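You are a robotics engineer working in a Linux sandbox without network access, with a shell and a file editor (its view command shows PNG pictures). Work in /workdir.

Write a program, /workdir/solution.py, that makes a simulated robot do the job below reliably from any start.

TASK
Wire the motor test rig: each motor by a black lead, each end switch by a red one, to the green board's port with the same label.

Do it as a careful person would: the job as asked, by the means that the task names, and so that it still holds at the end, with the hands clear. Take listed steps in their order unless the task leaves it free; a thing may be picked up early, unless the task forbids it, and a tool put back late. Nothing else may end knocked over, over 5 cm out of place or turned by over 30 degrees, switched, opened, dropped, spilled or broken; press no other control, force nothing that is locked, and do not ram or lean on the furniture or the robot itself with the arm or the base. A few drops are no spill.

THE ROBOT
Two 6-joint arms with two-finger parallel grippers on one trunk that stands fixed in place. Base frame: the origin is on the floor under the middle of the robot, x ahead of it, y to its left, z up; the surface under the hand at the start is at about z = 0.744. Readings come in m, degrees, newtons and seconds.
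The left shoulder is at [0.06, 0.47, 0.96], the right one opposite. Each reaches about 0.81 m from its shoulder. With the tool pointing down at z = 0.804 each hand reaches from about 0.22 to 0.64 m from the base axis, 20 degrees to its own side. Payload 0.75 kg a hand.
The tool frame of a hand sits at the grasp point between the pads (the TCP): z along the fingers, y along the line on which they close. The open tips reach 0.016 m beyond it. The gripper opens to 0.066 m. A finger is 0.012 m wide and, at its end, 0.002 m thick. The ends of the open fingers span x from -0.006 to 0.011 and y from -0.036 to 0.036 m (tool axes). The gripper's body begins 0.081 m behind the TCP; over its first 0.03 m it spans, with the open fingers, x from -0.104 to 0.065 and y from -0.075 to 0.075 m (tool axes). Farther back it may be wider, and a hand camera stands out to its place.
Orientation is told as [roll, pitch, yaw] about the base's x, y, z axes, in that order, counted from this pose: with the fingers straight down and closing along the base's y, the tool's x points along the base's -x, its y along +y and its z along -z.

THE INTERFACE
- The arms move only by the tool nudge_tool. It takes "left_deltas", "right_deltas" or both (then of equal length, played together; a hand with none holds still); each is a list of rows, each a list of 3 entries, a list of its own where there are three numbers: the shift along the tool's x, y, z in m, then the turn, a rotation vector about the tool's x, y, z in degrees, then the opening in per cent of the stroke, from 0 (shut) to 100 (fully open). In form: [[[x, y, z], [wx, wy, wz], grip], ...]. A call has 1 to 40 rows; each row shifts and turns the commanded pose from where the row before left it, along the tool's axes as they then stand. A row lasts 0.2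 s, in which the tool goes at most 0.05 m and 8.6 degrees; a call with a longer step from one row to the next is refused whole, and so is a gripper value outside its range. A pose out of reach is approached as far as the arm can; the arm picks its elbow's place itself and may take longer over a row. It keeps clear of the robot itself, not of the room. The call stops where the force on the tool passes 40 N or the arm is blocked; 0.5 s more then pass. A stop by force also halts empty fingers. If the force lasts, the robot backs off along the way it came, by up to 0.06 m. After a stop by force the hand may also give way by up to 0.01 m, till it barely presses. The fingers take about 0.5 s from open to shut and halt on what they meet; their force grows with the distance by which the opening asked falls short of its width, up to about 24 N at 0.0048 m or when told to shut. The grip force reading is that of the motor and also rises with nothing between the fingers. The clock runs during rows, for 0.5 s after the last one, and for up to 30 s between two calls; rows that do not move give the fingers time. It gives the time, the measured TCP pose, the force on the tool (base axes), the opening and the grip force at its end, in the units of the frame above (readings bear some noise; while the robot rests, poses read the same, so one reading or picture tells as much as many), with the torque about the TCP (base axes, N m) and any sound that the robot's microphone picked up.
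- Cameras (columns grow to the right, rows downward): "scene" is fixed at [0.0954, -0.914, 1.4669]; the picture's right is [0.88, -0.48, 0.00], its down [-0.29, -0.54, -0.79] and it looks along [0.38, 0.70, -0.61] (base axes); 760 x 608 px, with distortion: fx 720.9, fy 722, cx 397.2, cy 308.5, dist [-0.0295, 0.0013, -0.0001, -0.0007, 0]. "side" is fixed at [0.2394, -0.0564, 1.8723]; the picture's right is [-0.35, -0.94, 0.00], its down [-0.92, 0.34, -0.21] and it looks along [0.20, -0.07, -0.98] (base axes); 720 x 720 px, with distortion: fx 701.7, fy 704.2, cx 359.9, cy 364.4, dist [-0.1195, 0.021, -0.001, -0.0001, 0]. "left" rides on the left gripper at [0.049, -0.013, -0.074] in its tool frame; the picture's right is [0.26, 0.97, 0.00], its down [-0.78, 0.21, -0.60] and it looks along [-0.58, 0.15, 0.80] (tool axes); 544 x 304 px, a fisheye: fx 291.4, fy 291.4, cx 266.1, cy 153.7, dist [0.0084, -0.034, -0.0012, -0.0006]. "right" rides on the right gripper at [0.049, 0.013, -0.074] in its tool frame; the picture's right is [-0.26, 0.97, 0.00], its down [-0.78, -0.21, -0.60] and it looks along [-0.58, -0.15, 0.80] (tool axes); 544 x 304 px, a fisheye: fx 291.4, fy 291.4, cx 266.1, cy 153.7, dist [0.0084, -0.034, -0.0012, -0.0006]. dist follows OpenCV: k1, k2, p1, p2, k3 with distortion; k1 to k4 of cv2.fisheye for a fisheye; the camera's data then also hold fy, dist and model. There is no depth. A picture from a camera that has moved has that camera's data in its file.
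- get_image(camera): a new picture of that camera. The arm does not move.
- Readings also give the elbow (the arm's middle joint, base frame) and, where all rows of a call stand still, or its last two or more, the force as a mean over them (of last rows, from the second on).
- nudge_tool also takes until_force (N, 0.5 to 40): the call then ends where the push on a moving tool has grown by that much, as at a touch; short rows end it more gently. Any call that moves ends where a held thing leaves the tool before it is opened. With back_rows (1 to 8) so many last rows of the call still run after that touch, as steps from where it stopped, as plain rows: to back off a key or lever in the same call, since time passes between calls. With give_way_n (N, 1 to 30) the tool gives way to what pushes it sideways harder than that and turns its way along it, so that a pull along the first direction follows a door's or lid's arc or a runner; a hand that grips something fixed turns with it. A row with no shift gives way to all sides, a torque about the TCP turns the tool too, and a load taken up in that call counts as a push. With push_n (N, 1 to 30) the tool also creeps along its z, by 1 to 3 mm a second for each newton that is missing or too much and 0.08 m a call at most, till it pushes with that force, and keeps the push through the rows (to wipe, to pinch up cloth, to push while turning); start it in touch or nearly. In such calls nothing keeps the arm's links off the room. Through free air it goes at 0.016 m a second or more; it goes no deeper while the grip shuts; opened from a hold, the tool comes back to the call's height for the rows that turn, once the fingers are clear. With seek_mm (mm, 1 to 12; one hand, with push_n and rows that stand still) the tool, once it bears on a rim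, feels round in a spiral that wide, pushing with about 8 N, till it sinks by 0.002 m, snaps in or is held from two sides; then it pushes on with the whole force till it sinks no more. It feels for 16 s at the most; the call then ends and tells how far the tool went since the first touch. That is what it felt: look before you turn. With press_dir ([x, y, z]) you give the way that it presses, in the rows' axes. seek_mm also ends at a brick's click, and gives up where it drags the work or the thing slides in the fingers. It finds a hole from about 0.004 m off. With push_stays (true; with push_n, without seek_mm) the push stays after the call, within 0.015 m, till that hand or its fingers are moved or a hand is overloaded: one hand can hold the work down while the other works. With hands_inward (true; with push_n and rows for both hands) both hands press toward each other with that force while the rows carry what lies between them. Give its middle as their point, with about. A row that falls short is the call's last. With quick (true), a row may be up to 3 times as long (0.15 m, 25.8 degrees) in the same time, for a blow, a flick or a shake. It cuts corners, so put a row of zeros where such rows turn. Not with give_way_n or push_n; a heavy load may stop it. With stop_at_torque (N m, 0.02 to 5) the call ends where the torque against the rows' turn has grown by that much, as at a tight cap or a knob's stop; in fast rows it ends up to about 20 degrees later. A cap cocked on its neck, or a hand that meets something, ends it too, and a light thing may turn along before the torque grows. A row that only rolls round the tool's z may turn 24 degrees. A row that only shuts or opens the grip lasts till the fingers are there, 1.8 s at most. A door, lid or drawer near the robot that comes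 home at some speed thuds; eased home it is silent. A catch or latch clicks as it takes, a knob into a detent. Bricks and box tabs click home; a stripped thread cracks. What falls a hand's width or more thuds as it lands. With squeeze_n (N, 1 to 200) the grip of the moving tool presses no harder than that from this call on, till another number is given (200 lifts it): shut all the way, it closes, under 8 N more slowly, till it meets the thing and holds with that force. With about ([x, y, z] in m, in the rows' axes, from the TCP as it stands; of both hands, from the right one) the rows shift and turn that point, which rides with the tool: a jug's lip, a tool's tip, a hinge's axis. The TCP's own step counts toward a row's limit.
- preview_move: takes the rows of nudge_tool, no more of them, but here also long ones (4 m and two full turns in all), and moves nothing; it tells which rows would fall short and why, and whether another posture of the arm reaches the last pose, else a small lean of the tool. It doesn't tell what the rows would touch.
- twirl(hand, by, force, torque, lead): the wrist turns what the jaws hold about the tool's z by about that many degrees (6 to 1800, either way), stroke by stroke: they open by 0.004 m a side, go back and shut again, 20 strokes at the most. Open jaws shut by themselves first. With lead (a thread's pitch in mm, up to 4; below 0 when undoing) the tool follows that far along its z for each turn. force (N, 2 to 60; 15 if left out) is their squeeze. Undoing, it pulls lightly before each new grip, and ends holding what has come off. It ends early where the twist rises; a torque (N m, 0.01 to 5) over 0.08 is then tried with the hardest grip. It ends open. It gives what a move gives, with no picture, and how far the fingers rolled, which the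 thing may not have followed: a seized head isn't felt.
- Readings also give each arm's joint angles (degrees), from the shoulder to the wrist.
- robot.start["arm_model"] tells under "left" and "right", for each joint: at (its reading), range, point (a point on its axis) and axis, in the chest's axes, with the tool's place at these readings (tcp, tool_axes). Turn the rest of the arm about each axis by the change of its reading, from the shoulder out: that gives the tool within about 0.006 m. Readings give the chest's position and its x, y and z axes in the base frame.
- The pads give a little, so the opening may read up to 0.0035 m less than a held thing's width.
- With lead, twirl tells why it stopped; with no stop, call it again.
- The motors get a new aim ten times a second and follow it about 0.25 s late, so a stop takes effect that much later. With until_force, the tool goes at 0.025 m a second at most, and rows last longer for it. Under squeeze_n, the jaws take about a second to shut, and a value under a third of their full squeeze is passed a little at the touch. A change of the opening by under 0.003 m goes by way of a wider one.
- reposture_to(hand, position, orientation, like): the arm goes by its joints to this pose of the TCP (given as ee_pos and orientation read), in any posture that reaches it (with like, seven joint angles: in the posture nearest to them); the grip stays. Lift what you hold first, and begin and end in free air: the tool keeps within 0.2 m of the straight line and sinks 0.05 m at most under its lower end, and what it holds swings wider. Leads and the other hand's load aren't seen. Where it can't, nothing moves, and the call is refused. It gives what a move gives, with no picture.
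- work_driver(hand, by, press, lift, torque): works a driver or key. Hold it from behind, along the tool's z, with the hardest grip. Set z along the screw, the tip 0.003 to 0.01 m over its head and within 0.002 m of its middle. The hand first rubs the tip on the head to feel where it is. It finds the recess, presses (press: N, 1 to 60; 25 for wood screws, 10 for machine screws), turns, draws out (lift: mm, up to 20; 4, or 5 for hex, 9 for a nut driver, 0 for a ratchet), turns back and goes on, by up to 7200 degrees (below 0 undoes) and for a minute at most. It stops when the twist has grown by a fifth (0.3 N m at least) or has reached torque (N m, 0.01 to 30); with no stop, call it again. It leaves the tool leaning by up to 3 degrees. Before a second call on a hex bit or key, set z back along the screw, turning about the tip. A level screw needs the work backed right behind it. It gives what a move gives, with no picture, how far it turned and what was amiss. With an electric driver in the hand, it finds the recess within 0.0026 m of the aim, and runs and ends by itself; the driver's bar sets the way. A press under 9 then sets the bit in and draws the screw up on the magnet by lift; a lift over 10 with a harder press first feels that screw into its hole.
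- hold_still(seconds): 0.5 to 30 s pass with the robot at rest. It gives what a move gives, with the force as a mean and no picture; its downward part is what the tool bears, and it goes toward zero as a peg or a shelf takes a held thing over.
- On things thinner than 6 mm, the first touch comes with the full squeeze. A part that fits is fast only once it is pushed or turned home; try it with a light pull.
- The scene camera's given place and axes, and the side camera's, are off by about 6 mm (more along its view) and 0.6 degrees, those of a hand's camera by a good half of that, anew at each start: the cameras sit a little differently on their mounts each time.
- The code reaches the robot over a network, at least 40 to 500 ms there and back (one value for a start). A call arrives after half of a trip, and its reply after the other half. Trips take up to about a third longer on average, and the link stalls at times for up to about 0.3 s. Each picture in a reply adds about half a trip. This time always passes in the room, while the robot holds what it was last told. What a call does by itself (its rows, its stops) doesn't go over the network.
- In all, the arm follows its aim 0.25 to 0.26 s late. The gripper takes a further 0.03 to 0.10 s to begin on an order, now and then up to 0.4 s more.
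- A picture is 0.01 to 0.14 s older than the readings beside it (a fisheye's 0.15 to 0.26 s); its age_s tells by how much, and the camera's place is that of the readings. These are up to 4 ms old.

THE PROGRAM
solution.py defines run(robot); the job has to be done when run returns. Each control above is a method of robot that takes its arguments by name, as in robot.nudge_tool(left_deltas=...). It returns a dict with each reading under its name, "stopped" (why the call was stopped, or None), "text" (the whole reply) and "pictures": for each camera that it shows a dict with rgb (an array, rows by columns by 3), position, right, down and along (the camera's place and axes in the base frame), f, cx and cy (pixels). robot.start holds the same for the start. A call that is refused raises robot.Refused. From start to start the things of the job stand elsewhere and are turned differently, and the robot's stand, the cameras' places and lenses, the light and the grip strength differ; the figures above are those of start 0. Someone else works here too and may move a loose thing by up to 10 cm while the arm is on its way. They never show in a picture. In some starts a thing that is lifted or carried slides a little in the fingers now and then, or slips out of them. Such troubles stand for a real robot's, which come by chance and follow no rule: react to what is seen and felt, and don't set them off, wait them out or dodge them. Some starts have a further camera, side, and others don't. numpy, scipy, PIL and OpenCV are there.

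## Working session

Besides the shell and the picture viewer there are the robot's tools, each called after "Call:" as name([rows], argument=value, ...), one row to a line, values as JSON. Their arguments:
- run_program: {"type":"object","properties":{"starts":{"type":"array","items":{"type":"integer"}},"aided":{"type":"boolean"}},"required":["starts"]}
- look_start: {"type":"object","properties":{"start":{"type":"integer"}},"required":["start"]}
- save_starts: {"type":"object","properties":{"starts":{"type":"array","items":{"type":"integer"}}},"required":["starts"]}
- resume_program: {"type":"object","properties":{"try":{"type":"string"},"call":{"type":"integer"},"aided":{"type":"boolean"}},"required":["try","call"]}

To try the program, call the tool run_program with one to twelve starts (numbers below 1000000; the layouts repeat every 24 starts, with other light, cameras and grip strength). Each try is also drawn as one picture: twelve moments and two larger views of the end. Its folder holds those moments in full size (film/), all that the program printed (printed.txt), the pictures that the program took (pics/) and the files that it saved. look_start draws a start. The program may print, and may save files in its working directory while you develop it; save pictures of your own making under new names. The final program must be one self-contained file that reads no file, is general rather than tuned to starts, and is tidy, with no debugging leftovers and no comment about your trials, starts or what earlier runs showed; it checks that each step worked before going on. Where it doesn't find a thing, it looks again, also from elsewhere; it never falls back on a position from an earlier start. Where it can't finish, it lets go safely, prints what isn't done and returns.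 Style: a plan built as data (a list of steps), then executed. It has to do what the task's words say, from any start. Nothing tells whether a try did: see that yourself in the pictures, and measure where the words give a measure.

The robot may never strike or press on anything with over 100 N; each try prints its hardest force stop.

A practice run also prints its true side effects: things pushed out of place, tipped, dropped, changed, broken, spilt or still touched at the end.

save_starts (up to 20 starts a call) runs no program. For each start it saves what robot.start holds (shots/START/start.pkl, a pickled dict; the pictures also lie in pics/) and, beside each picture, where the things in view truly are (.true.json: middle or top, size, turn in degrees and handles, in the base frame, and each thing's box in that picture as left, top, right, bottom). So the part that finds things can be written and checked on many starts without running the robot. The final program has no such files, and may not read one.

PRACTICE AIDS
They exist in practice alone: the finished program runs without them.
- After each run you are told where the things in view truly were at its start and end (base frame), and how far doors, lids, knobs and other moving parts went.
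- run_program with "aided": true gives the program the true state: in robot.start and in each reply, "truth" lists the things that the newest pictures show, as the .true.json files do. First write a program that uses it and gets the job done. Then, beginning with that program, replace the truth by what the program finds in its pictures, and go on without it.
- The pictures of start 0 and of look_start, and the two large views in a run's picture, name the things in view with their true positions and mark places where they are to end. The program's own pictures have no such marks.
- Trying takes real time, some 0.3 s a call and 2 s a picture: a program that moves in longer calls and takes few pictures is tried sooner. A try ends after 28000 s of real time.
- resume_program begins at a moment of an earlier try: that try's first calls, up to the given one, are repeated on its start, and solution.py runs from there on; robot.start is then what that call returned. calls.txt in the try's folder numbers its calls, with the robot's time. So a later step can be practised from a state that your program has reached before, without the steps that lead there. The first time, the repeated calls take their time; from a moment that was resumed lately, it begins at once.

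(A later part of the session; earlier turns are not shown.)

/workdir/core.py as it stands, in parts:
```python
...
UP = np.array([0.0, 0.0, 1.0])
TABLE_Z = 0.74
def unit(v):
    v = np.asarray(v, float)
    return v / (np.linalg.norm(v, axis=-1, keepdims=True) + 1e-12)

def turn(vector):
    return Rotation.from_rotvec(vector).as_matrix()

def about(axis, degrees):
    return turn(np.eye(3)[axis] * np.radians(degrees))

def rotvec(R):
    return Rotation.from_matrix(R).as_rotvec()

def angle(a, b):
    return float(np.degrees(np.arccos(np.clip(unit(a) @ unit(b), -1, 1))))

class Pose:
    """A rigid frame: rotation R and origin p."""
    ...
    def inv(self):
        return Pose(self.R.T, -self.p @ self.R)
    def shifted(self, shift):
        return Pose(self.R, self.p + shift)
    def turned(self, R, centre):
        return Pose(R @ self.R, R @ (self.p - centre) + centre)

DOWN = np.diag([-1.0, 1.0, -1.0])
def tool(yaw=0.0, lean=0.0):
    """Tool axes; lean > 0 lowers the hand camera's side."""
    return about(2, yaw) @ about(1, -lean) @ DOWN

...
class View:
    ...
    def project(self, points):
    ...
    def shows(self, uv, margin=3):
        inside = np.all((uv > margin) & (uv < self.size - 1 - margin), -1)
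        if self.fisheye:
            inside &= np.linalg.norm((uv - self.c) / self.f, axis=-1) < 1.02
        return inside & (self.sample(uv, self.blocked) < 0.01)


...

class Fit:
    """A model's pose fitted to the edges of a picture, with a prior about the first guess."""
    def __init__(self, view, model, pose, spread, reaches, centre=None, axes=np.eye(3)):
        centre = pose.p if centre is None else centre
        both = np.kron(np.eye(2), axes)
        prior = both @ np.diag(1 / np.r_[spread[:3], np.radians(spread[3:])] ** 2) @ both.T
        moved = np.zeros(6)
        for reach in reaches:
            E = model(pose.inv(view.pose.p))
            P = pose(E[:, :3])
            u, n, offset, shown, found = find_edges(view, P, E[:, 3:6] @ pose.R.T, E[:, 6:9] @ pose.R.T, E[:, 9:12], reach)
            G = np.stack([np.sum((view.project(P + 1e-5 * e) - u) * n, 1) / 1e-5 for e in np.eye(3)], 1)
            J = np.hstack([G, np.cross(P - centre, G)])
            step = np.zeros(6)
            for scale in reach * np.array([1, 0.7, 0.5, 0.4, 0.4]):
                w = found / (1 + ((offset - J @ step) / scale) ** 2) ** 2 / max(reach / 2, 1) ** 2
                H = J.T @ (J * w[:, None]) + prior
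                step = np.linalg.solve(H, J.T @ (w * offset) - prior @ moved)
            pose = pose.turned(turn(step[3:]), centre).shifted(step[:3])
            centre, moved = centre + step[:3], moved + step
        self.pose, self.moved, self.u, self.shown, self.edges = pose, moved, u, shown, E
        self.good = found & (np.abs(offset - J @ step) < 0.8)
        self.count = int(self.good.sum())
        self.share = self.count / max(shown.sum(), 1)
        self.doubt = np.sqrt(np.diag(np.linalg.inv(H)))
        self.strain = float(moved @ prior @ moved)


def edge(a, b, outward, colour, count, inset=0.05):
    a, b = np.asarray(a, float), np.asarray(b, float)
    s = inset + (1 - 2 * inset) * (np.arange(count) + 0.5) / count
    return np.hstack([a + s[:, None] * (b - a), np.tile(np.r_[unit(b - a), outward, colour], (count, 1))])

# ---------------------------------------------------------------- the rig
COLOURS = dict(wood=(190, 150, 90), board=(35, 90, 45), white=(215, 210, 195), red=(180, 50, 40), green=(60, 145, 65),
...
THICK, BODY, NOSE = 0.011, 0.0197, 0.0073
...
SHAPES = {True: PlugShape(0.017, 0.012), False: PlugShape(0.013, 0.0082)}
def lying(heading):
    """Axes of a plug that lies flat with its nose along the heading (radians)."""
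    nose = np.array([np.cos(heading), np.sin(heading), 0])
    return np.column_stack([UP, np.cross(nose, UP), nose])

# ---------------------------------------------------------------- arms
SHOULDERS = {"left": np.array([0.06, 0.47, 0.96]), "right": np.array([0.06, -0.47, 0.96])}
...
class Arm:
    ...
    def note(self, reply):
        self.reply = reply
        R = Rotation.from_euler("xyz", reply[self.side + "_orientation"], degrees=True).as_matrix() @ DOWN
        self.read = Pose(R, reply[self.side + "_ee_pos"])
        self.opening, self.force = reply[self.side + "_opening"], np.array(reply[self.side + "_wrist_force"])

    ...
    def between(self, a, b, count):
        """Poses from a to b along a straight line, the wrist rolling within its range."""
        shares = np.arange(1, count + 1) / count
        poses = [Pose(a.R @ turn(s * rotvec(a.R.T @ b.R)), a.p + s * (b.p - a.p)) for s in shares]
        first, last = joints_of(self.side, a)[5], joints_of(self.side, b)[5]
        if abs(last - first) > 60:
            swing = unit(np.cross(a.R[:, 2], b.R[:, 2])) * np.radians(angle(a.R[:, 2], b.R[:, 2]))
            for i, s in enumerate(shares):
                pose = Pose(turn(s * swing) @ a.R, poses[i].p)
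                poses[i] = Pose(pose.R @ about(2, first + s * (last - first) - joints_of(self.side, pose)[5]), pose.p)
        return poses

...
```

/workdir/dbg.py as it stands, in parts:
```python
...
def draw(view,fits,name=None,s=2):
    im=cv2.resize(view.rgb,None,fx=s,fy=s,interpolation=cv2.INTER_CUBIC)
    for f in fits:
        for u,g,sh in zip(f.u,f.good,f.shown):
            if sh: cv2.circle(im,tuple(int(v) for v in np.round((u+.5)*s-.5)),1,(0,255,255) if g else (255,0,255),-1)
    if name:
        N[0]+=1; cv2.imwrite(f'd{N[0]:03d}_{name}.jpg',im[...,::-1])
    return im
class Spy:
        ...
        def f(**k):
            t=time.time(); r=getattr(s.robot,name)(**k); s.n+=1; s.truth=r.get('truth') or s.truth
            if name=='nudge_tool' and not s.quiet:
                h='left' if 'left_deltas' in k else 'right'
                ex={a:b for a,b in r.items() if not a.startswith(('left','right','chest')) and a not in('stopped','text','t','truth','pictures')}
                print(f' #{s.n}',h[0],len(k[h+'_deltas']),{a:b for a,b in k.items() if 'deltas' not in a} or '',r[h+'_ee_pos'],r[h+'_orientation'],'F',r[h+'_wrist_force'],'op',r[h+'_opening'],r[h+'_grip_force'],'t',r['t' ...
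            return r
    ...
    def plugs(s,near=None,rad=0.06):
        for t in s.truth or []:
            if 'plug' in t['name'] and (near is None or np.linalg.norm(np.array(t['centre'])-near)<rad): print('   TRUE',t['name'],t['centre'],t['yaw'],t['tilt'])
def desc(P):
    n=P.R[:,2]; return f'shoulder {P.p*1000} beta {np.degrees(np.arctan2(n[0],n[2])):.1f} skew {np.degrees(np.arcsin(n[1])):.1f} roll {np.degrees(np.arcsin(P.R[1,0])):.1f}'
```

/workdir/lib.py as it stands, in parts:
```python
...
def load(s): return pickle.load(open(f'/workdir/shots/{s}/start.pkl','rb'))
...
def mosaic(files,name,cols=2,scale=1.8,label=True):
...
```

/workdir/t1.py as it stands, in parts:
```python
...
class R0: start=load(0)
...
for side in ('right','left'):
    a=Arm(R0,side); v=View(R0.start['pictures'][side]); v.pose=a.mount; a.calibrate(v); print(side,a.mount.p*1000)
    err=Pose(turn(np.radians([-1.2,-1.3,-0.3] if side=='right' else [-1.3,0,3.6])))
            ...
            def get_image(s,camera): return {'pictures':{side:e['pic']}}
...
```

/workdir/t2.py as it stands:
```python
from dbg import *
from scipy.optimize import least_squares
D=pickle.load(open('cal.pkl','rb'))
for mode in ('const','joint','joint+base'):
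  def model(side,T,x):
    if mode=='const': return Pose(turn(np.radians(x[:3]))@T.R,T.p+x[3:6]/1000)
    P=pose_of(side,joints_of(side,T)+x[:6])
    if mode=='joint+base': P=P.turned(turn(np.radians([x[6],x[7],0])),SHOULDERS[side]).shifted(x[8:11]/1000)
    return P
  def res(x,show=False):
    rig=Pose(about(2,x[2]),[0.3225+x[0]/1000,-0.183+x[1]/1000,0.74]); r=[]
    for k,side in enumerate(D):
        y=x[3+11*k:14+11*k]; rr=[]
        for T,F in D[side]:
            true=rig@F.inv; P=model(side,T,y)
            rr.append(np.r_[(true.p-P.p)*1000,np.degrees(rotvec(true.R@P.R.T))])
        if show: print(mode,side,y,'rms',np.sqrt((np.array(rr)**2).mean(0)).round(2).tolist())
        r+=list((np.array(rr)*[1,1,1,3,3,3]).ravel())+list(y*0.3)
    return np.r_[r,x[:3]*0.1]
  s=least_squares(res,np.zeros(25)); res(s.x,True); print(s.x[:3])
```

```bash
cd /workdir; cat > t3.py <<'E'
import pickle,numpy as np,glob
np.set_printoptions(precision=2,suppress=True,linewidth=200,floatmode='fixed',sign=' ')
L=pickle.load(open(sorted(glob.glob('runs/*/log.pkl'))[-1],'rb'))
prev=None
for q,qs,F in L:
    if prev is not None: print('moved',(qs[2]-prev)[:5],'lag',(q-qs[2])[:5],'creep',(qs[1]-qs[0])[:3],(qs[2]-qs[1])[:3])
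    prev=qs[2]
E
python t3.py
```

```text
moved [ 0.60  0.01  0.01 -0.48 -0.37] lag [ 0.46 -0.16 -0.27 -0.40 -0.14] creep [ 0.04 -0.01  0.01] [ 0.02  0.00  0.02]
moved [-5.02 -0.07 -3.13 -1.08  0.29] lag [-0.07 -0.73 -0.56 -0.37 -0.14] creep [ 0.03  0.01 -0.00] [ 0.03  0.05 -0.09]
moved [ 0.01  0.19 -0.05  0.39 -0.18] lag [ 0.12 -0.40 -0.57 -0.08 -0.29] creep [-0.06  0.08 -0.02] [ 0.03  0.03 -0.06]
moved [ 6.02  0.30  0.27 -0.71  0.19] lag [ 0.35 -0.60  0.23 -0.42  0.02] creep [ 0.03  0.06  0.01] [ 0.04 -0.00  0.07]
moved [-0.01 -0.02  0.05  0.24  0.45] lag [-0.14 -0.69  0.10 -0.39 -0.32] creep [ 0.01 -0.01  0.04] [-0.03  0.06 -0.06]
moved [-2.41 -0.07  3.24  4.12 -1.81] lag [-0.34 -0.96 -0.01  0.05 -0.22] creep [-0.01  0.03  0.01] [-0.00 -0.03  0.05]
moved [-0.00  0.00  0.29  0.12  0.28] lag [ 0.34 -0.57 -0.16 -0.23  0.22] creep [-0.00 -0.02  0.05] [ 0.01 -0.02  0.07]
moved [ 4.13  2.04 -0.27 -4.96  1.91] lag [ 0.44 -0.11 -0.87 -0.51  0.09] creep [ 0.03  0.01 -0.03] [ 0.01  0.03 -0.07]
moved [-0.11  0.48 -0.06  0.12 -0.46] lag [-0.09 -0.40 -0.60 -0.29 -0.04] creep [-0.06  0.02 -0.06] [-0.02  0.03 -0.04]
moved [-3.76 -4.25  2.16  0.48  0.83] lag [-0.16 -1.32 -0.21  0.31  0.39] creep [-0.06 -0.09  0.10] [ 0.03 -0.04  0.03]
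moved [ 0.15  0.00  0.11 -0.44  0.36] lag [ 0.48 -0.66 -0.00 -0.36  0.06] creep [ 0.02 -0.01  0.03] [ 0.06  0.05 -0.01]
moved [ 2.14  0.16 -0.05 -0.58 -1.69] lag [ 0.43 -0.37 -0.11 -0.33 -0.26] creep [ 0.02  0.02  0.02] [ 0.02  0.01  0.02]
moved [ 0.23  0.91  0.15 -0.74 -0.49] lag [ 0.23 -0.29 -0.16  0.10  0.05] creep [ 0.01 -0.01  0.07] [-0.02  0.05 -0.04]
moved [-40.97  43.67 -54.69  58.67  12.95] lag [-0.22 -0.58 -0.18  0.27 -0.24] creep [-0.01 -0.01  0.05] [-0.01  0.01  0.05]
moved [-0.04  0.75  0.02 -0.18 -0.18] lag [-0.32 -0.55 -0.42  0.09  0.07] creep [-0.04  0.07 -0.09] [-0.02  0.01  0.06]
moved [ 2.62 -1.77 -3.21 -5.07  2.49] lag [ 0.08 -1.99 -0.84  0.14 -0.04] creep [ 0.00 -0.11 -0.02] [ 0.02 -0.02 -0.07]
moved [-0.01 -0.41  0.00 -0.73 -0.43] lag [ 0.00 -2.12 -0.40  0.23  0.04] creep [-0.02  0.03 -0.07] [ 0.02 -0.08  0.07]
moved [-4.58  0.57  1.53  3.90 -1.11] lag [-0.16 -0.21 -0.84 -0.01  0.35] creep [ 0.01 -0.01  0.14] [ 0.02 -0.01  0.10]
moved [ 0.03 -0.00  0.99  0.25  0.22] lag [ 0.16 -0.59 -1.12  0.11  0.56] creep [ 0.00 -0.01  0.04] [ 0.03 -0.04  0.09]
moved [ 5.96  0.48  1.04 -3.08 -0.79] lag [-0.07  0.22 -1.56 -0.25  0.81] creep [ 0.02  0.04  0.11] [ 0.00 -0.01  0.12]
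moved [-0.53  0.49 -0.23 -0.77 -0.12] lag [-0.25 -0.13 -1.62  0.01  0.41] creep [ 0.02  0.15 -0.22] [ 0.02 -0.01 -0.01]
moved [-0.09  0.90 -0.08  5.31  3.64] lag [-0.30 -0.21 -1.43  0.15  0.36] creep [-0.02  0.07 -0.05] [-0.01  0.02 -0.05]
moved [-1.23  0.74 -0.15  0.26  0.34] lag [-0.26 -0.33 -1.12  0.10  0.21] creep [-0.01  0.02  0.00] [-0.04  0.04 -0.02]
moved [ 0.53 -2.83 -3.39 -2.48 -4.34] lag [ 0.32 -1.47 -1.68  0.06 -0.04] creep [ 0.02 -0.06 -0.05] [ 0.02  0.01 -0.16]
moved [-0.00 -0.10 -0.48 -0.10 -0.04] lag [ 0.18 -1.33 -1.62 -0.09 -0.01] creep [-0.01  0.02 -0.10] [ 0.04 -0.05  0.00]
moved [ 0.03  0.13 -0.02 -4.45  2.86] lag [ 0.25 -1.00  0.26  0.03 -0.23] creep [ 0.01 -0.00  0.06] [ 0.05  0.02  0.01]
moved [ 0.01 -0.03  1.00 -0.25 -0.14] lag [-0.02 -1.09  0.16  0.26 -0.04] creep [ 0.02  0.05 -0.08] [ 0.01 -0.02  0.11]
moved [-10.11 -21.05  41.99 -54.20  -1.28] lag [ 0.27 -0.33  0.02 -0.17  0.09] creep [-0.03  0.11 -0.06] [ 0.01  0.02  0.00]
moved [ 0.23  0.01 -0.01  0.34 -1.03] lag [ 0.35 -0.42 -0.70 -0.00  0.16] creep [-0.00 -0.03  0.03] [ 0.02  0.02 -0.06]
moved [-3.79 -2.75 -0.40 -0.62 -1.26] lag [ 0.13 -1.51 -0.47 -0.39 -0.32] creep [-0.04 -0.11 -0.13] [-0.00 -0.03 -0.05]
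moved [-0.02 -0.01  0.00 -0.33 -1.32] lag [-0.09 -0.81 -0.30 -0.30  0.02] creep [-0.01  0.04 -0.07] [-0.01 -0.00  0.00]
moved [ 2.64  0.68 -1.14  3.75 -0.89] lag [ 0.10 -0.20 -1.12 -0.12  0.19] creep [-0.02  0.00  0.01] [ 0.01  0.04 -0.08]
moved [-0.01  0.57 -0.71 -0.46 -0.43] lag [-0.13 -0.48 -0.74  0.03 -0.17] creep [ 0.02  0.05 -0.11] [-0.00  0.01 -0.02]
moved [-0.08 -0.20  0.50 -5.42  2.10] lag [-0.37 -1.42 -0.02 -0.11  0.15] creep [ 0.05 -0.03  0.04] [-0.02 -0.04  0.04]
moved [-0.12  0.17 -0.01  0.18  0.01] lag [-0.19 -0.44 -0.40 -0.00  0.04] creep [-0.00  0.03 -0.02] [-0.05 -0.00 -0.07]
moved [-1.32 -0.20 -1.51  8.40  1.16] lag [-0.56 -1.57 -0.56  0.02 -0.23] creep [ 0.03 -0.02 -0.11] [-0.00 -0.03 -0.05]
moved [-0.48  0.02 -0.14  0.69  0.06] lag [-0.41 -1.25 -0.67  0.01  0.21] creep [-0.14 -0.02 -0.03] [-0.01  0.02 -0.08]
moved [-0.71 -0.75  0.04 -9.17  2.22] lag [-0.31 -1.72 -0.13 -0.58  0.05] creep [-0.03 -0.00 -0.11] [-0.01 -0.06  0.06]
moved [-0.52 -0.67 -0.32 -0.81 -1.40] lag [-0.42 -1.64 -0.69 -0.25 -0.11] creep [-0.02 -0.14  0.09] [-0.01 -0.02 -0.06]
moved [ 3.70  1.06  3.21  2.09  2.31] lag [ 0.04 -0.80  0.10  0.11  0.25] creep [-0.00  0.07  0.06] [ 0.01 -0.02  0.09]
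moved [-0.00  1.13  0.07 -0.25  0.21] lag [-0.15 -0.65 -0.13 -0.25  0.14] creep [-0.03  0.17  0.05] [ 0.01 -0.02  0.06]
```

```bash
cd /workdir; mkdir -p parts old; mv ba*.py ba.pkl vis0.py dev.py t1.py t2.py t3.py cal.pkl old/; cp core.py old/core0.py
python - <<'E'
s=open('core.py').read()
i0=s.index('UP = np'); i1=s.index('# ---------------------------------------------------------------- the rig'); i2=s.index('# ---------------------------------------------------------------- arms')
base=s[i0:i1]; models=s[i1:i2]
base=base.replace('''    return turn(np.eye(3)[axis] * np.radians(degrees))
''','''    c, s = math.cos(math.radians(degrees)), math.sin(math.radians(degrees))
    R, i, j = np.eye(3), (axis + 1) % 3, (axis + 2) % 3
    R[i, i], R[i, j], R[j, i], R[j, j] = c, -s, s, c
    return R
''')
base=base.replace('''    def __init__(self, view, model, pose, spread, reaches, centre=None, axes=np.eye(3)):
        centre = pose.p if centre is None else centre
        both = np.kron(np.eye(2), axes)
        prior = both @ np.diag(1 / np.r_[spread[:3], np.radians(spread[3:])] ** 2) @ both.T
        moved = np.zeros(6)
''','''    def __init__(self, view, model, pose, covariance, reaches, centre=None):
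        centre = pose.p if centre is None else centre
        prior, moved = np.linalg.inv(covariance), np.zeros(6)
''').replace('''        self.doubt = np.sqrt(np.diag(np.linalg.inv(H)))
''','''        self.covariance = np.linalg.inv(H)
        self.doubt = np.sqrt(np.diag(self.covariance))
''').replace('''class Fit:''','''def spread(metres, degrees, axes=np.eye(3)):
    """The covariance of a pose: shifts along and turns about the given axes."""
    both = np.kron(np.eye(2), axes)
    return both @ np.diag(np.r_[np.ones(3) * metres, np.ones(3) * np.radians(degrees)] ** 2) @ both.T


class Fit:''')
open('parts/p1_base.py','w').write('import math\n\nimport cv2\nimport numpy as np\nfrom scipy.spatial.transform import Rotation\n\n'+base)
open('parts/p2_models.py','w').write(models)
E
cat > parts/p3_arm.py <<'E'
# ---------------------------------------------------------------- arms
SIDES = ("left", "right")
SHOULDERS = {"left": np.array([0.06, 0.47, 0.96]), "right": np.array([0.06, -0.47, 0.96])}
UPPER, FORE, HAND = 0.3059, 0.3, 0.2
FLANGE = np.array([[0, 0, 1.0], [0, 1, 0], [-1, 0, 0]])
PINCH = np.array([0.004, 0.0, 0.016])
STROKE = 0.066

def joints_of(side, pose):
    w = pose.p - HAND * pose.R[:, 2] - SHOULDERS[side]
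    d, azimuth = np.linalg.norm(w), np.degrees(np.arctan2(w[1], w[0]))
    rise = np.degrees(np.arcsin(w[2] / d))
    upper = rise + np.degrees(np.arccos(np.clip((UPPER ** 2 + d * d - FORE ** 2) / (2 * UPPER * d), -1, 1)))
    fore = rise - np.degrees(np.arccos(np.clip((FORE ** 2 + d * d - UPPER ** 2) / (2 * FORE * d), -1, 1)))
    M = (about(2, azimuth) @ about(1, -fore)).T @ pose.R @ FLANGE.T
    wrist = np.degrees([np.arctan2(M[1, 0], -M[2, 0]), np.arccos(np.clip(M[0, 0], -1, 1)), np.arctan2(M[0, 1], M[0, 2])])
    return np.r_[azimuth, -upper, upper - fore, wrist]

def pose_of(side, q):
    A = about(2, q[0]) @ about(1, q[1])
    B = A @ about(1, q[2])
    R = B @ about(0, q[3]) @ about(1, q[4]) @ about(0, q[5]) @ FLANGE
    return Pose(R, SHOULDERS[side] + UPPER * A[:, 0] + FORE * B[:, 0] + HAND * R[:, 2])

def finger_edges(opening):
    y, dark = opening / 2, -unit([1, 1, 1])
    one = np.vstack([edge((-0.0006, y, 0.016), (-0.0188, y + 0.005, -0.034), (0, -1, 0), dark, 25, 0.02),
                     edge((-0.0006, y, 0.016), (0.0089, y, 0.016), (0, -1, 0), dark, 8),
                     edge((0.0089, y + 0.0033, 0.016), (0.0169, y + 0.0204, -0.024), (0.7, 0.7, 0), dark, 25, 0.02)])
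    return np.vstack([one, one * ([1, -1, 1] * 3 + [1, 1, 1])])

FINGER_PARTS = [np.array(part) / 1000 for part in (
    [(-0.6, 0, 16), (8.9, 0, 16), (8.9, 3.3, 16), (-0.6, 3.3, 16), (-24, 6.5, -48), (22, 6.5, -48), (22, 30, -48), (-24, 30, -48)],
    [(x, y, z) for x, z in ((22, -40), (29, -46), (30, -56), (10, -62)) for y in (5, 33)],
    [(x, y, z) for x in (-30, 20) for y in (7, 45) for z in (-55, -62)])]


class Calibration:
    """A Kalman filter over the rig's place and the errors of both arms, fed by pictures of the rig.

    Each arm has six joint offsets, a tilt and a shift of its base, and a turn of its hand."""
    ARM = np.r_[0.7, 0.8, 0.8, 2.2, 2.2, 2.5, 0.7, 0.7, 0.002, 0.002, 0.002, 0.3, 0.3, 0.3]
    SLOTS = {"left": slice(3, 17), "right": slice(17, 31)}

    def __init__(self, x, y, yaw):
        self.scale = np.r_[0.012, 0.012, 1.0, self.ARM, self.ARM]
        self.x, self.P = np.r_[x, y, yaw, np.zeros(28)], np.diag(self.scale ** 2)

    def rig(self, x=None):
        x = self.x if x is None else x
        return Pose(about(2, x[2]), (x[0], x[1], TABLE_Z))

    def errors(self, side, x):
        e = x[self.SLOTS[side]]
        base = Pose().turned(about(0, e[6]) @ about(1, e[7]), SHOULDERS[side]).shifted(e[8:11])
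        return base, e[:6], Pose().turned(turn(np.radians(e[11:])), PINCH)

    def true(self, side, read, x=None):
        base, offsets, hand = self.errors(side, self.x if x is None else x)
        return base @ pose_of(side, joints_of(side, read) + offsets) @ hand

    def joints(self, side, true):
        base, offsets, hand = self.errors(side, self.x)
        return joints_of(side, base.inv @ true @ hand.inv) - offsets

    def observe(self, side, read, view, learn=True):
        """Fits the rig in a hand's picture; gives the fit, or None where the rig isn't made out."""
        rig, centre, J = self.rig(), view.tool(PINCH), np.zeros((6, len(self.x)))
        for i in np.r_[0:3, self.SLOTS[side]]:
            x = self.x + 0.01 * self.scale[i] * np.eye(len(self.x))[i]
            change = view.tool @ self.true(side, read, x).inv @ self.rig(x) @ rig.inv
            J[:, i] = np.r_[change(centre) - centre, rotvec(change.R)] / (0.01 * self.scale[i])
        S = J @ self.P @ J.T + spread(0.0008, 0.25)
        unsure = np.sqrt(np.trace(S[:3, :3])) > 0.005
        guesses = [np.zeros(6)] + (list(np.random.default_rng(0).normal(size=(12, 6)) @ np.linalg.cholesky(S).T) if unsure else [])
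        best = None
        for guess in guesses:
            fit = Fit(view, rig_model, rig, S, (20, 14, 10, 8, 5, 3, 2, 2) if unsure else (8, 6, 4, 3, 2, 2), centre, guess)
            best = fit if best is None or fit.count > best.count else best
            if best.share > 0.85:
                break
        if best.share < 0.55 or best.count < (150 if unsure else 25) or best.strain > 60:
            return None
        if learn:
            gain = self.P @ J.T @ np.linalg.inv(S)
            self.x, self.P = self.x + gain @ best.moved, self.P - gain @ (S - best.covariance) @ gain.T
        return best


class Arm:
    """One arm with its camera. Poses are true ones; only aim and read are in the motors' terms."""
    SLACK = np.array([[0.25, -0.35, -0.1, 0.05, 0.15, 0.15], [-0.2, -1.1, -0.7, -0.3, -0.15, -0.15]])

    def __init__(self, robot, side, calibration):
        self.robot, self.side, self.calibration = robot, side, calibration
        self.note(robot.start)
        self.aim, self.adrift, self.grip, self.slack = self.read, True, 100.0, self.SLACK.copy()
        s = 1 if side == "right" else -1
        u, _, v = np.linalg.svd(np.array([[-0.2553 * s, -0.777, -0.5755], [0.9669, -0.205 * s, -0.152 * s], [0, -0.595, 0.8036]]))
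        self.told_mount = self.mount = Pose(u @ v, (0.049, 0.013 * s, -0.074))

    def note(self, reply):
        self.reply = reply
        R = Rotation.from_euler("xyz", reply[self.side + "_orientation"], degrees=True).as_matrix() @ DOWN
        self.read = Pose(R, reply[self.side + "_ee_pos"])
        self.opening, self.force = reply[self.side + "_opening"], np.array(reply[self.side + "_wrist_force"])

    @property
    def pose(self):
        return self.calibration.true(self.side, self.read)

    @property
    def goal(self):
        return self.calibration.true(self.side, self.aim)

    def look(self, learn=True):
        """A picture, placed by the rig where that shows."""
        view = View(self.robot.get_image(camera=self.side)["pictures"][self.side])
        self.read = view.pose @ self.told_mount.inv
        view.pose, view.fingers = self.mount, np.zeros(view.blocked.shape, np.uint8)
        for s in (1, -1):
            for part in FINGER_PARTS:
                P = (part + [0, self.opening / 2, 0]) * [1, s, 1]
                P = np.vstack([(P[:, None] * k + P * (1 - k)).reshape(-1, 3) for k in (0.25, 0.5)])
                cv2.fillConvexPoly(view.fingers, cv2.convexHull(np.round(view.project(P)).astype(np.int32)), 1)
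        view.blocked = cv2.dilate(view.fingers, np.ones((5, 5))).astype(np.float32)
        view.tool = self.pose
        view.pose = view.tool @ self.mount
        view.rig = self.calibration.observe(self.side, self.read, view, learn)
        if view.rig:
            view.tool = self.calibration.rig() @ view.rig.pose.inv @ view.tool
            view.pose = view.tool @ self.mount
        return view

    def find_mount(self, picture):
        """Finds the camera's place on the hand from the open fingers."""
        view, edges = View(picture), finger_edges(self.opening)
        view.pose = self.told_mount
        fit = Fit(view, lambda eye: edges, Pose(), spread(0.003, 0.25), (20, 20, 14, 10, 8, 5, 3, 2, 2), view.pose.p)
        if fit.share > 0.75:
            self.mount = fit.pose.inv @ view.pose
        return fit

    def send(self, rows, **options):
        for i in range(0, len(rows), 40):
            self.note(self.robot.nudge_tool(**{self.side + "_deltas": rows[i:i + 40]}, **options))
            if self.reply["stopped"]:
                self.aim, self.adrift = self.read, True
                return False
        if "push_n" in options:
            self.aim, self.adrift = self.read, True
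        return True

    def anchor(self):
        """After a push or a stop the motors' aim is unknown: sets it anew, in free air."""
        if self.adrift:
            aim = pose_of(self.side, joints_of(self.side, self.read) + self.SLACK.mean(0))
            self.note(self.robot.reposture_to(
                hand=self.side, position=aim.p.tolist(), like=self.reply[self.side + "_joint angles"],
                orientation=Rotation.from_matrix(aim.R @ DOWN).as_euler("xyz", degrees=True).tolist()))
            self.aim, self.adrift = aim, False

    def between(self, a, b, count):
        """Poses from a to b along a straight line, the wrist rolling within its range."""
        shares = np.arange(1, count + 1) / count
        poses = [Pose(a.R @ turn(s * rotvec(a.R.T @ b.R)), a.p + s * (b.p - a.p)) for s in shares]
        first, last = joints_of(self.side, a)[5], joints_of(self.side, b)[5]
        if abs(last - first) > 60:
            swing = unit(np.cross(a.R[:, 2], b.R[:, 2])) * np.radians(angle(a.R[:, 2], b.R[:, 2]))
            for i, s in enumerate(shares):
                pose = Pose(turn(s * swing) @ a.R, poses[i].p)
                poses[i] = Pose(pose.R @ about(2, first + s * (last - first) - joints_of(self.side, pose)[5]), pose.p)
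        return poses

    def rows(self, aims, step, sweep):
        rows = []
        for aim in aims:
            count = max(1, int(np.ceil(np.linalg.norm(aim.p - self.aim.p) / step)))
            while True:
                poses = [self.aim] + self.between(self.aim, aim, count)
                steps = [a.inv @ b for a, b in zip(poses, poses[1:])]
                widest = max(np.degrees(np.linalg.norm(rotvec(s.R))) for s in steps)
                if widest <= sweep or count > 120:
                    break
                count = max(count + 1, int(count * widest / sweep))
            rows += [[s.p.tolist(), np.degrees(rotvec(s.R)).tolist(), self.grip] for s in steps]
            self.aim = aim
        return rows

    def drive(self, aims, step=0.04, sweep=8.0, rest=0, gap=None, **options):
        if gap is not None:
            self.grip = float(np.clip(100 * gap / STROKE, 0, 100))
        return self.send(self.rows(aims, step, sweep) + [[[0, 0, 0], [0, 0, 0], self.grip]] * rest, **options)

    def go(self, *goals, **options):
        lead = self.SLACK.mean(0)
        return self.drive([pose_of(self.side, self.calibration.joints(self.side, goal) + lead) for goal in goals], **options)

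    def shift(self, *shifts, **options):
        """Moves the aim by these steps in the base's axes."""
        return self.drive([self.aim.shifted(s) for s in np.cumsum(shifts, 0)], **options)

    def settle(self, goal, within=0.0015, tries=4, point=PINCH):
        """Brings the hand to the goal, aiming each joint past it by its friction."""
        want = self.calibration.joints(self.side, goal)
        for _ in range(tries):
            now = joints_of(self.side, self.read)
            way = np.where(np.abs(want - now) > 0.09, np.sign(want - now), 0)
            aim = np.where(way == 0, now + self.slack.mean(0), want + np.where(way > 0, *self.slack))
            if not self.drive([pose_of(self.side, aim)], step=0.012, sweep=4, rest=1):
                return False
            reached = joints_of(self.side, self.read)
            stuck = (reached - now) * way < 0.05
            for row, sign in enumerate((1, -1)):
                self.slack[row] += (way == sign) * np.where(stuck, 0.25 * sign, 0.7 * (aim - reached - self.slack[row]))
            self.slack = np.clip(self.slack, self.SLACK - [[0.5], [1.2]], self.SLACK + [[1.0], [0.5]])
            if np.all(np.abs(self.pose(point) - goal(point)) < within):
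                break
        return True
E
python - <<'E'
s=open('/workdir/parts/p1_base.py').read()
s=s.replace('''covariance, reaches, centre=None):
        centre = pose.p if centre is None else centre
        prior, moved = np.linalg.inv(covariance), np.zeros(6)
''','''covariance, reaches, centre=None, moved=np.zeros(6)):
        centre, prior = pose.p if centre is None else centre, np.linalg.inv(covariance)
        pose, centre = pose.turned(turn(moved[3:]), centre).shifted(moved[:3]), centre + moved[:3]
''')
open('/workdir/parts/p1_base.py','w').write(s)
E
cat > build.sh <<'E'
cd /workdir; for f in parts/p*.py; do cat $f; echo; echo; done > core.py
E
sh build.sh
cat >> dbg.py <<'E'
def truth_plug(r,near):
    c=[t for t in r.truth or [] if 'plug' in t['name']]
    return min(c,key=lambda t:np.linalg.norm(np.array(t['centre'])-near))
E
cat > solution.py <<'E'
import sys; sys.path.insert(0,'/workdir')
from dbg import *
def run(robot):
    r=Spy(robot); cal=Calibration(0.3225,-0.183,0.2); a=Arm(r,'right',cal); b=Arm(r,'left',cal)
    for x in (a,b): x.find_mount(robot.start['pictures'][x.side]); x.anchor()
    b.go(Pose(tool(),[0.3,0.4,1.05]))
    for p,R in (([0.28,-0.16,0.9],tool(0,0)),([0.29,-0.28,0.86],tool(0,20)),([0.33,-0.15,0.87],tool(-70,0)),([0.36,-0.2,0.87],tool(-90,-25))):
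        a.go(Pose(R,p),rest=1); v=a.look(); print('cal',v.rig and (v.rig.count,round(v.rig.share,2),v.rig.moved*1000,round(v.rig.strain)),cal.x[:3]*[1000,1000,1],cal.x[17:25])
    plug=Pose(lying(np.radians(93)),[0.451,-0.191+0.006,0.7455]); ALPHA=28; BACK=0.0135
    def grasp(): 
        n=plug.R[:,2]; R=tool(np.degrees(np.arctan2(-n[1],-n[0])),-ALPHA); return Pose(R,plug([-0.001,0,-BACK])-R@PINCH)
    def see(tag):
        nonlocal plug
        v=a.look(); f=Fit(v,SHAPES[True],plug,spread([0.001,0.003,0.003],[6,2,2],plug.R),(20,14,10,8,5,3,2,2)); plug=f.pose
        draw(v,[f],tag); print(tag,f'{f.share:.2f}',plug([0,0,-0.0062])*1000,'pinch in plug',plug.inv(v.tool(PINCH))*1000); r.plugs(a.read.p)
    a.go(grasp().shifted([0,0,0.05]),gap=0.04); a.settle(grasp().shifted([0,0,0.02]),tries=1); see('hover')
    a.settle(grasp()); see('down')
    a.go(gap=0,rest=4); 
    v=a.look(); held=v.tool.inv@plug; print(desc(held)); r.plugs(a.read.p)
    a.shift([0,0,0.05]); a.go(Pose(tool(0,20),[0.45,-0.28,0.81]),rest=1); a.look(); r.plugs(a.read.p)
    pickle.dump((cal,a.mount,a.aim,held),open('/workdir/st1.pkl','wb'))
E
```

```text
(no output)
```

Call:
run_program(starts=[0], aided=true)

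```text
start 0: the program ran to its end; ended at 26 s after 21 calls; force stops 0; side effects: motor lead1 a is still touched; picture: runs/011_start0/film.png
truly, at the start (base frame, m): motor lead middle [0.453, 0.029, 0.744]; motor plug middle [0.409, 0.202, 0.746], turned 13.0 degrees; motor plug middle [0.492, -0.145, 0.745], turned 10.0 degrees; motor lead middle [0.462, -0.369, 0.743]; motor plug middle [0.451, -0.191, 0.745], turned 3.0 degrees; motor plug middle [0.473, -0.547, 0.745], turned 3.0 degrees; motor lead middle [0.59, -0.06, 0.743]; motor plug middle [0.584, 0.118, 0.745], turned 2.0 degrees; motor plug middle [0.597, -0.239, 0.745], turned 2.0 degrees; motor lead middle [0.541, -0.415, 0.744]; motor plug middle [0.535, -0.236, 0.746], turned 2.0 degrees; motor plug middle [0.542, -0.593, 0.745], turned 1.0 degrees; switch lead middle [0.441, 0.094, 0.743]; switch plug middle [0.45, 0.256, 0.745], turned -1.0 degrees; switch plug middle [0.441, -0.068, 0.745], turned 3.0 degrees; switch lead middle [0.548, -0.298, 0.743]
truly, at the end (base frame, m): motor lead middle [0.453, 0.029, 0.744]; motor plug middle [0.409, 0.202, 0.746], turned 13.0 degrees; motor plug middle [0.492, -0.145, 0.745], turned 10.0 degrees; motor lead middle [0.485, -0.403, 0.771]; motor plug middle [0.446, -0.279, 0.785], turned 89.0 degrees; motor plug middle [0.47, -0.57, 0.745], turned 3.0 degrees; motor lead middle [0.59, -0.06, 0.743]; motor plug middle [0.584, 0.118, 0.745], turned 2.0 degrees; motor plug middle [0.597, -0.239, 0.745], turned 2.0 degrees; motor lead middle [0.541, -0.415, 0.744]; motor plug middle [0.535, -0.236, 0.746], turned 2.0 degrees; motor plug middle [0.542, -0.593, 0.745], turned 1.0 degrees; switch lead middle [0.441, 0.094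, 0.743]; switch plug middle [0.45, 0.256, 0.745], turned -1.0 degrees; switch plug middle [0.441, -0.068, 0.745], turned 3.0 degrees; switch lead middle [0.548, -0.298, 0.743]
 #3 l 10  [0.3021, 0.3962, 1.0509] [0.1, -0.2, 0.2] F [1.7, -1.2, 1.9] op 0.0663 0.2 t 4.5  
 #4 r 6  [0.2839, -0.1605, 0.904] [0.4, -0.2, -0.2] F [0.7, 0.1, 1.1] op 0.066 0.1 t 6.4  
cal (666, np.float64(0.94), array([ 0.7,  2.9,  2.2, 26.7, 28.6,  0.5]), 2) [ 328.1 -184.6    0.3] [ 0.1  0.1  0.1 -2.  -0.   0.9 -0.3 -0.2]
 #6 r 5  [0.2859, -0.2754, 0.8606] [1.1, -18.5, -0.7] F [1.0, 1.5, -0.3] op 0.066 0.0 t 8.5  
cal (373, np.float64(0.96), array([-2.3, -0.1, -0.1, -4. , -0.5,  2.4]), 1) [ 326.5 -183.7   -0.2] [ 0.3  0.2 -0.  -1.9  0.1  1.6 -0.3 -0.3]
 #8 r 10  [0.3243, -0.1468, 0.8719] [-0.7, 1.6, -68.7] F [-2.7, -2.4, 1.5] op 0.066 0.1 t 11.5  
cal (508, np.float64(0.89), array([ 0. ,  0.7, -0.3,  0.1,  2. , -4.7]), 1) [ 327.  -183.6   -0.1] [ 0.2  0.1 -0.1 -2.   0.2  1.4 -0.3 -0.2]
 #10 r 5  [0.3596, -0.195, 0.8698] [-0.8, 26.1, -90.1] F [2.0, 2.0, -1.6] op 0.066 0.0 t 13.5  
cal (436, np.float64(0.89), array([-0.5,  0.4,  0.3, -2.5, -5.7,  2.1]), 2) [ 327.  -182.9   -0.2] [ 0.3  0.4 -0.2 -2.   0.1  1.6 -0.2 -0.2]
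 #12 r 3  [0.451, -0.2076, 0.8112] [0.4, 29.1, -86.9] F [-2.8, -1.0, 1.0] op 0.0399 0.0 t 15.2  
 #13 r 4  [0.4539, -0.2068, 0.7809] [0.4, 29.2, -87.2] F [-2.2, 0.3, 2.0] op 0.0399 0.0 t 16.7  
hover 0.98 [ 452.1 -194.8  744.6] pinch in plug [ 20.4  -1.2 -11.2]
   TRUE motor plug [0.451, -0.191, 0.745] 3.0 90
 #15 r 3  [0.455, -0.2105, 0.7591] [0.4, 29.8, -86.5] F [-2.2, -0.3, 1.6] op 0.0399 0.1 t 18.4  
down 0.98 [ 452.  -194.7  744.1] pinch in plug [ -0.4  -0.4 -15. ]
   TRUE motor plug [0.451, -0.191, 0.745] 3.0 90
 #17 r 4  [0.4563, -0.2107, 0.759] [0.7, 29.7, -86.2] F [-3.3, -1.0, 1.6] op 0.0159 24.0 t 20.5  
shoulder [18.  -0.6 22.5] beta 63.0 skew 0.3 roll 0.4
   TRUE motor plug [0.452, -0.191, 0.746] 4.0 90
 #19 r 2  [0.4553, -0.2118, 0.7983] [0.0, 29.4, -86.5] F [0.9, 1.2, -2.0] op 0.0159 24.5 t 22.0  
 #20 r 14  [0.4508, -0.2807, 0.8055] [1.0, -18.8, -1.0] F [2.8, 1.5, -1.5] op 0.0159 23.8 t 25.4  
   TRUE motor plug [0.446, -0.279, 0.785] 89.0 42
```

```bash
cd /workdir; cat > solution.py <<'E'
import sys; sys.path.insert(0,'/workdir')
from dbg import *
def run(robot):
    r=Spy(robot); cal,mount,aim,held=pickle.load(open('/workdir/st1.pkl','rb')); a=Arm(r,'right',cal); a.mount=mount; a.aim=aim; a.adrift=False; a.grip=0
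    log=[]
    def see(tag):
        v=a.look(learn=False); print(tag,v.tool.p*1000); r.plugs(a.read.p,0.05); log.append((tag,v,truth_plug(r,a.read.p)))
    tip=held([0,0,NOSE]); R=tool(0,45)
    a.settle(Pose(R,np.array([0.50,-0.30,0.75])-R@tip),tries=2); see('over')
    down=lambda:(a.aim.R.T@-UP).tolist()
    a.go(rest=12,push_n=5,press_dir=down()); see('touch')
    a.go(squeeze_n=8,rest=2)
    for i in range(4):
        P=a.aim.turned(about(1,7),a.aim(PINCH)).shifted([-0.002,0,0])
        a.drive([P],sweep=2,rest=1,push_n=5,press_dir=down()); see('piv')
    a.go(squeeze_n=200,rest=3); see('hard')
    a.shift([0,0,0.05],rest=1); see('up')
    pickle.dump(log,open('log.pkl','wb'))
E
```

```text
(no output)
```

Call:
resume_program(try="011_start0", call=21, aided=true)

```text
start 0: the program ran to its end; ended at 46 s after 18 calls; force stops 0; side effects: motor lead1 a is still touched; picture: runs/012_start0/film.png
truly, at the start (base frame, m): motor lead middle [0.453, 0.029, 0.744]; motor plug middle [0.409, 0.202, 0.746], turned 13.0 degrees; motor plug middle [0.492, -0.145, 0.745], turned 10.0 degrees; motor lead middle [0.462, -0.369, 0.743]; motor plug middle [0.451, -0.191, 0.745], turned 3.0 degrees; motor plug middle [0.473, -0.547, 0.745], turned 3.0 degrees; motor lead middle [0.59, -0.06, 0.743]; motor plug middle [0.584, 0.118, 0.745], turned 2.0 degrees; motor plug middle [0.597, -0.239, 0.745], turned 2.0 degrees; motor lead middle [0.541, -0.415, 0.744]; motor plug middle [0.535, -0.236, 0.746], turned 2.0 degrees; motor plug middle [0.542, -0.593, 0.745], turned 1.0 degrees; switch lead middle [0.441, 0.094, 0.743]; switch plug middle [0.45, 0.256, 0.745], turned -1.0 degrees; switch plug middle [0.441, -0.068, 0.745], turned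 3.0 degrees; switch lead middle [0.548, -0.298, 0.743]
truly, at the end (base frame, m): motor lead middle [0.453, 0.029, 0.744]; motor plug middle [0.409, 0.202, 0.746], turned 13.0 degrees; motor plug middle [0.492, -0.145, 0.745], turned 10.0 degrees; motor lead middle [0.5, -0.413, 0.77]; motor plug middle [0.488, -0.304, 0.785], turned 89.0 degrees; motor plug middle [0.465, -0.569, 0.745], turned 8.0 degrees; motor lead middle [0.59, -0.06, 0.743]; motor plug middle [0.584, 0.118, 0.745], turned 2.0 degrees; motor plug middle [0.597, -0.239, 0.745], turned 2.0 degrees; motor lead middle [0.541, -0.415, 0.744]; motor plug middle [0.535, -0.236, 0.746], turned 2.0 degrees; motor plug middle [0.542, -0.593, 0.745], turned 1.0 degrees; switch lead middle [0.441, 0.094, 0.743]; switch plug middle [0.45, 0.256, 0.745], turned -1.0 degrees; switch plug middle [0.441, -0.068, 0.745], turned 3.0 degrees; switch lead middle [0.548, -0.298, 0.743]
 #1 r 15  [0.4982, -0.3006, 0.7853] [0.1, -44.1, -0.4] F [0.8, 0.2, 1.2] op 0.0159 23.5 t 29.0  
 #2 r 2  [0.4995, -0.3005, 0.7851] [0.4, -44.7, -0.6] F [-0.5, 0.3, 1.7] op 0.0159 24.2 t 30.1  
over [ 500.5 -298.7  786.3]
   TRUE motor plug [0.504, -0.294, 0.765] 90.0 17
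 #4 r 12 {'push_n': 5, 'press_dir': [0.7095497687638173, -0.007837565782994927, 0.7046117357877391]} [0.5001, -0.3016, 0.7735] [0.2, -44.8, -0.8] F [-1.7, 0.3, 5.5] op 0.0159 23.6 t 33.5  
touch [ 501.1 -299.7  774.6]
   TRUE motor plug [0.505, -0.295, 0.753] 90.0 17
 #6 r 2 {'squeeze_n': 8} [0.5002, -0.3019, 0.7735] [0.3, -44.8, -1.2] F [-0.4, -0.5, 3.1] op 0.0166 8.3 t 34.9  
 #7 r 5 {'push_n': 5, 'press_dir': [0.7046342099635946, -0.0024768640956925525, 0.709566413588772]} [0.5028, -0.3011, 0.7737] [-0.3, -38.3, -0.8] F [1.3, 1.3, 5.2] op 0.0166 8.6 t 36.6  
piv [ 503.8 -300.4  774.6]
   TRUE motor plug [0.505, -0.296, 0.753] 89.0 24
 #9 r 5 {'push_n': 5, 'press_dir': [0.61977903179514, 0.00410906069186395, 0.7847656130127704]} [0.5033, -0.3009, 0.7733] [0.2, -31.4, -0.7] F [2.6, 0.4, 5.9] op 0.0166 8.0 t 38.6  
piv [ 504.4 -301.5  774.2]
   TRUE motor plug [0.503, -0.297, 0.752] 89.0 31
 #11 r 5 {'push_n': 5, 'press_dir': [0.5210096318405765, -0.0029794482984744674, 0.8535455971517774]} [0.5006, -0.3012, 0.7724] [0.1, -24.3, -0.8] F [0.0, -0.1, 4.5] op 0.0166 8.9 t 40.7  
piv [ 501.9 -303.   773.1]
   TRUE motor plug [0.498, -0.299, 0.751] 89.0 38
 #13 r 5 {'push_n': 5, 'press_dir': [0.41151435860510877, -0.0015906979914845057, 0.9114018884892251]} [0.5013, -0.3012, 0.7711] [0.2, -17.5, -1.0] F [0.2, -0.2, 5.0] op 0.0166 8.6 t 42.7  
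piv [ 502.7 -303.9  771.5]
   TRUE motor plug [0.496, -0.299, 0.751] 89.0 44
 #15 r 3 {'squeeze_n': 200} [0.5012, -0.3012, 0.771] [0.2, -17.4, -0.9] F [-0.3, -0.5, 6.3] op 0.0161 23.7 t 44.4  
hard [ 502.7 -304.   771.5]
   TRUE motor plug [0.496, -0.299, 0.751] 89.0 45
 #17 r 3  [0.4933, -0.305, 0.8055] [-0.8, -15.3, -0.5] F [-0.5, 1.3, -2.8] op 0.0161 24.0 t 46.0  
up [ 495.1 -308.4  805.7]
   TRUE motor plug [0.487, -0.304, 0.785] 89.0 47
```

```bash
cd /workdir; cat > solution.py <<'E'
import sys; sys.path.insert(0,'/workdir')
from dbg import *
def run(robot):
    r=Spy(robot); cal,mount,aim,held=pickle.load(open('/workdir/st1.pkl','rb')); a=Arm(r,'right',cal); a.mount=mount; a.aim=aim; a.adrift=False; a.grip=0
    log=[]
    def see(tag):
        v=a.look(learn=False); print(tag,'pinch in rig',cal.rig().inv(v.tool(PINCH))*1000); r.plugs(a.read.p,0.05); log.append((tag,v,truth_plug(r,a.read.p)))
    rig=cal.rig(); tip=held([0,0,NOSE]); R=rig.R@tool(0,20)
    a.settle(Pose(R,rig([0.086,-0.12,0.006])-R@tip),tries=2); see('over')
    down=lambda:(a.aim.R.T@-UP).tolist()
    a.go(rest=8,push_n=2,press_dir=down()); see('touch')
    a.shift([-0.009,0,0],step=0.003,rest=1); see('corner')
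    a.go(squeeze_n=5,rest=2)
    for dx,dz in((4,3),(4,2.5),(4,1.5),(3,1),(3,0.5),(3,0)):
        a.shift([-dx/1000,0,dz/1000],step=0.002,rest=1); see('piv')
    a.go(squeeze_n=200,rest=3); see('hard')
    a.shift([0.008,0,0.004],[0,0,0.05],rest=1); see('up')
    pickle.dump(log,open('log.pkl','wb'))
E
```

```text
(no output)
```

Call:
resume_program(try="011_start0", call=21, aided=true)

```text
start 0: the program ran to its end; ended at 48 s after 23 calls; force stops 0; side effects: motor lead1 a is still touched; motor lead1 is still touched; picture: runs/013_start0/film.png
truly, at the start (base frame, m): motor lead middle [0.453, 0.029, 0.744]; motor plug middle [0.409, 0.202, 0.746], turned 13.0 degrees; motor plug middle [0.492, -0.145, 0.745], turned 10.0 degrees; motor lead middle [0.462, -0.369, 0.743]; motor plug middle [0.451, -0.191, 0.745], turned 3.0 degrees; motor plug middle [0.473, -0.547, 0.745], turned 3.0 degrees; motor lead middle [0.59, -0.06, 0.743]; motor plug middle [0.584, 0.118, 0.745], turned 2.0 degrees; motor plug middle [0.597, -0.239, 0.745], turned 2.0 degrees; motor lead middle [0.541, -0.415, 0.744]; motor plug middle [0.535, -0.236, 0.746], turned 2.0 degrees; motor plug middle [0.542, -0.593, 0.745], turned 1.0 degrees; switch lead middle [0.441, 0.094, 0.743]; switch plug middle [0.45, 0.256, 0.745], turned -1.0 degrees; switch plug middle [0.441, -0.068, 0.745], turned 3.0 degrees; switch lead middle [0.548, -0.298, 0.743]
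truly, at the end (base frame, m): motor lead middle [0.453, 0.029, 0.744]; motor plug middle [0.409, 0.202, 0.746], turned 13.0 degrees; motor plug middle [0.492, -0.145, 0.745], turned 10.0 degrees; motor lead middle [0.451, -0.423, 0.818]; motor plug middle [0.405, -0.308, 0.804], turned 90.0 degrees; motor plug middle [0.469, -0.576, 0.748], turned -4.0 degrees; motor lead middle [0.59, -0.06, 0.743]; motor plug middle [0.584, 0.118, 0.745], turned 2.0 degrees; motor plug middle [0.597, -0.239, 0.745], turned 2.0 degrees; motor lead middle [0.541, -0.415, 0.744]; motor plug middle [0.535, -0.236, 0.746], turned 2.0 degrees; motor plug middle [0.542, -0.593, 0.745], turned 1.0 degrees; switch lead middle [0.441, 0.094, 0.743]; switch plug middle [0.45, 0.256, 0.745], turned -1.0 degrees; switch plug middle [0.441, -0.068, 0.745], turned 3.0 degrees; switch lead middle [0.548, -0.298, 0.743]
 #1 r 6  [0.426, -0.3025, 0.7792] [0.7, -19.5, -0.3] F [1.0, 0.8, 0.0] op 0.016 24.3 t 27.1  
over pinch in rig [ 103.5 -120.4   22.7]
   TRUE motor plug [0.421, -0.3, 0.758] 90.0 42
 #3 r 8 {'push_n': 2, 'press_dir': [0.34593744469573795, -0.020804690489449808, 0.938026891518053]} [0.4269, -0.3024, 0.7742] [0.9, -20.0, -0.4] F [0.6, 0.4, 1.3] op 0.016 24.1 t 29.8  
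touch pinch in rig [ 104.6 -119.8   18. ]
   TRUE motor plug [0.422, -0.3, 0.753] 90.0 41
 #5 r 5  [0.423, -0.3051, 0.7723] [1.1, -20.1, -1.0] F [4.3, 1.2, 2.4] op 0.016 23.6 t 31.8  
corner pinch in rig [ 101.2 -122.5   16.2]
   TRUE motor plug [0.418, -0.302, 0.751] 89.0 41
 #7 r 2 {'squeeze_n': 5} [0.4223, -0.3047, 0.7721] [1.2, -20.0, -1.2] F [4.5, 1.0, 3.4] op 0.0167 6.7 t 33.2  
 #8 r 4  [0.418, -0.3063, 0.7732] [1.2, -19.9, -1.3] F [5.3, 1.8, -1.4] op 0.0167 6.2 t 34.7  
piv pinch in rig [  96.1 -123.6   17. ]
   TRUE motor plug [0.414, -0.304, 0.752] 90.0 37
 #10 r 4  [0.413, -0.3071, 0.7751] [1.1, -19.8, -1.3] F [4.3, 0.7, -1.3] op 0.0168 3.9 t 37.0  
piv pinch in rig [  91.1 -124.5   19.2]
   TRUE motor plug [0.412, -0.305, 0.753] 90.0 23
 #12 r 4  [0.409, -0.3071, 0.7767] [1.0, -19.9, -1.4] F [4.6, 1.2, -0.8] op 0.0168 4.9 t 38.9  
piv pinch in rig [  87.2 -124.7   20.8]
   TRUE motor plug [0.41, -0.305, 0.754] 90.0 14
 #14 r 3  [0.4057, -0.3072, 0.7774] [1.0, -19.8, -1.4] F [3.4, 0.9, -0.8] op 0.0168 4.7 t 40.5  
piv pinch in rig [  84.  -124.8   21.4]
   TRUE motor plug [0.409, -0.305, 0.755] 90.0 6
 #16 r 3  [0.4025, -0.3074, 0.778] [0.9, -19.8, -1.3] F [3.8, 1.9, -0.4] op 0.0168 4.6 t 42.1  
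piv pinch in rig [  81.  -125.    21.7]
   TRUE motor plug [0.407, -0.305, 0.756] 90.0 2
 #18 r 3  [0.4002, -0.3073, 0.7781] [1.0, -19.9, -1.5] F [3.3, 1.0, 0.1] op 0.0168 4.6 t 43.8  
piv pinch in rig [  78.6 -125.    22. ]
   TRUE motor plug [0.406, -0.305, 0.756] 90.0 8
 #20 r 3 {'squeeze_n': 200} [0.4, -0.3073, 0.7782] [0.8, -19.9, -1.2] F [4.8, 0.7, -1.2] op 0.0159 24.3 t 45.4  
hard pinch in rig [  78.5 -125.2   22. ]
   TRUE motor plug [0.406, -0.305, 0.756] 90.0 9
 #22 r 4  [0.3983, -0.3089, 0.8262] [0.1, -18.7, -1.1] F [0.4, 0.5, -2.4] op 0.0159 23.8 t 47.2  
up pinch in rig [  76.4 -127.5   70.3]
   TRUE motor plug [0.405, -0.308, 0.804] 90.0 8
```

```bash
cd /workdir; cat > t1.py <<'E'
from dbg import *
from lib import mosaic
L=pickle.load(open('runs/013_start0/log.pkl','rb'))
mosaic([v.rgb[30:190,170:350] for t,v,_ in [L[i] for i in (0,4,5,6,7,10)]],'m',cols=3,scale=3.4)
E
python t1.py
```

```text
(no output)
```

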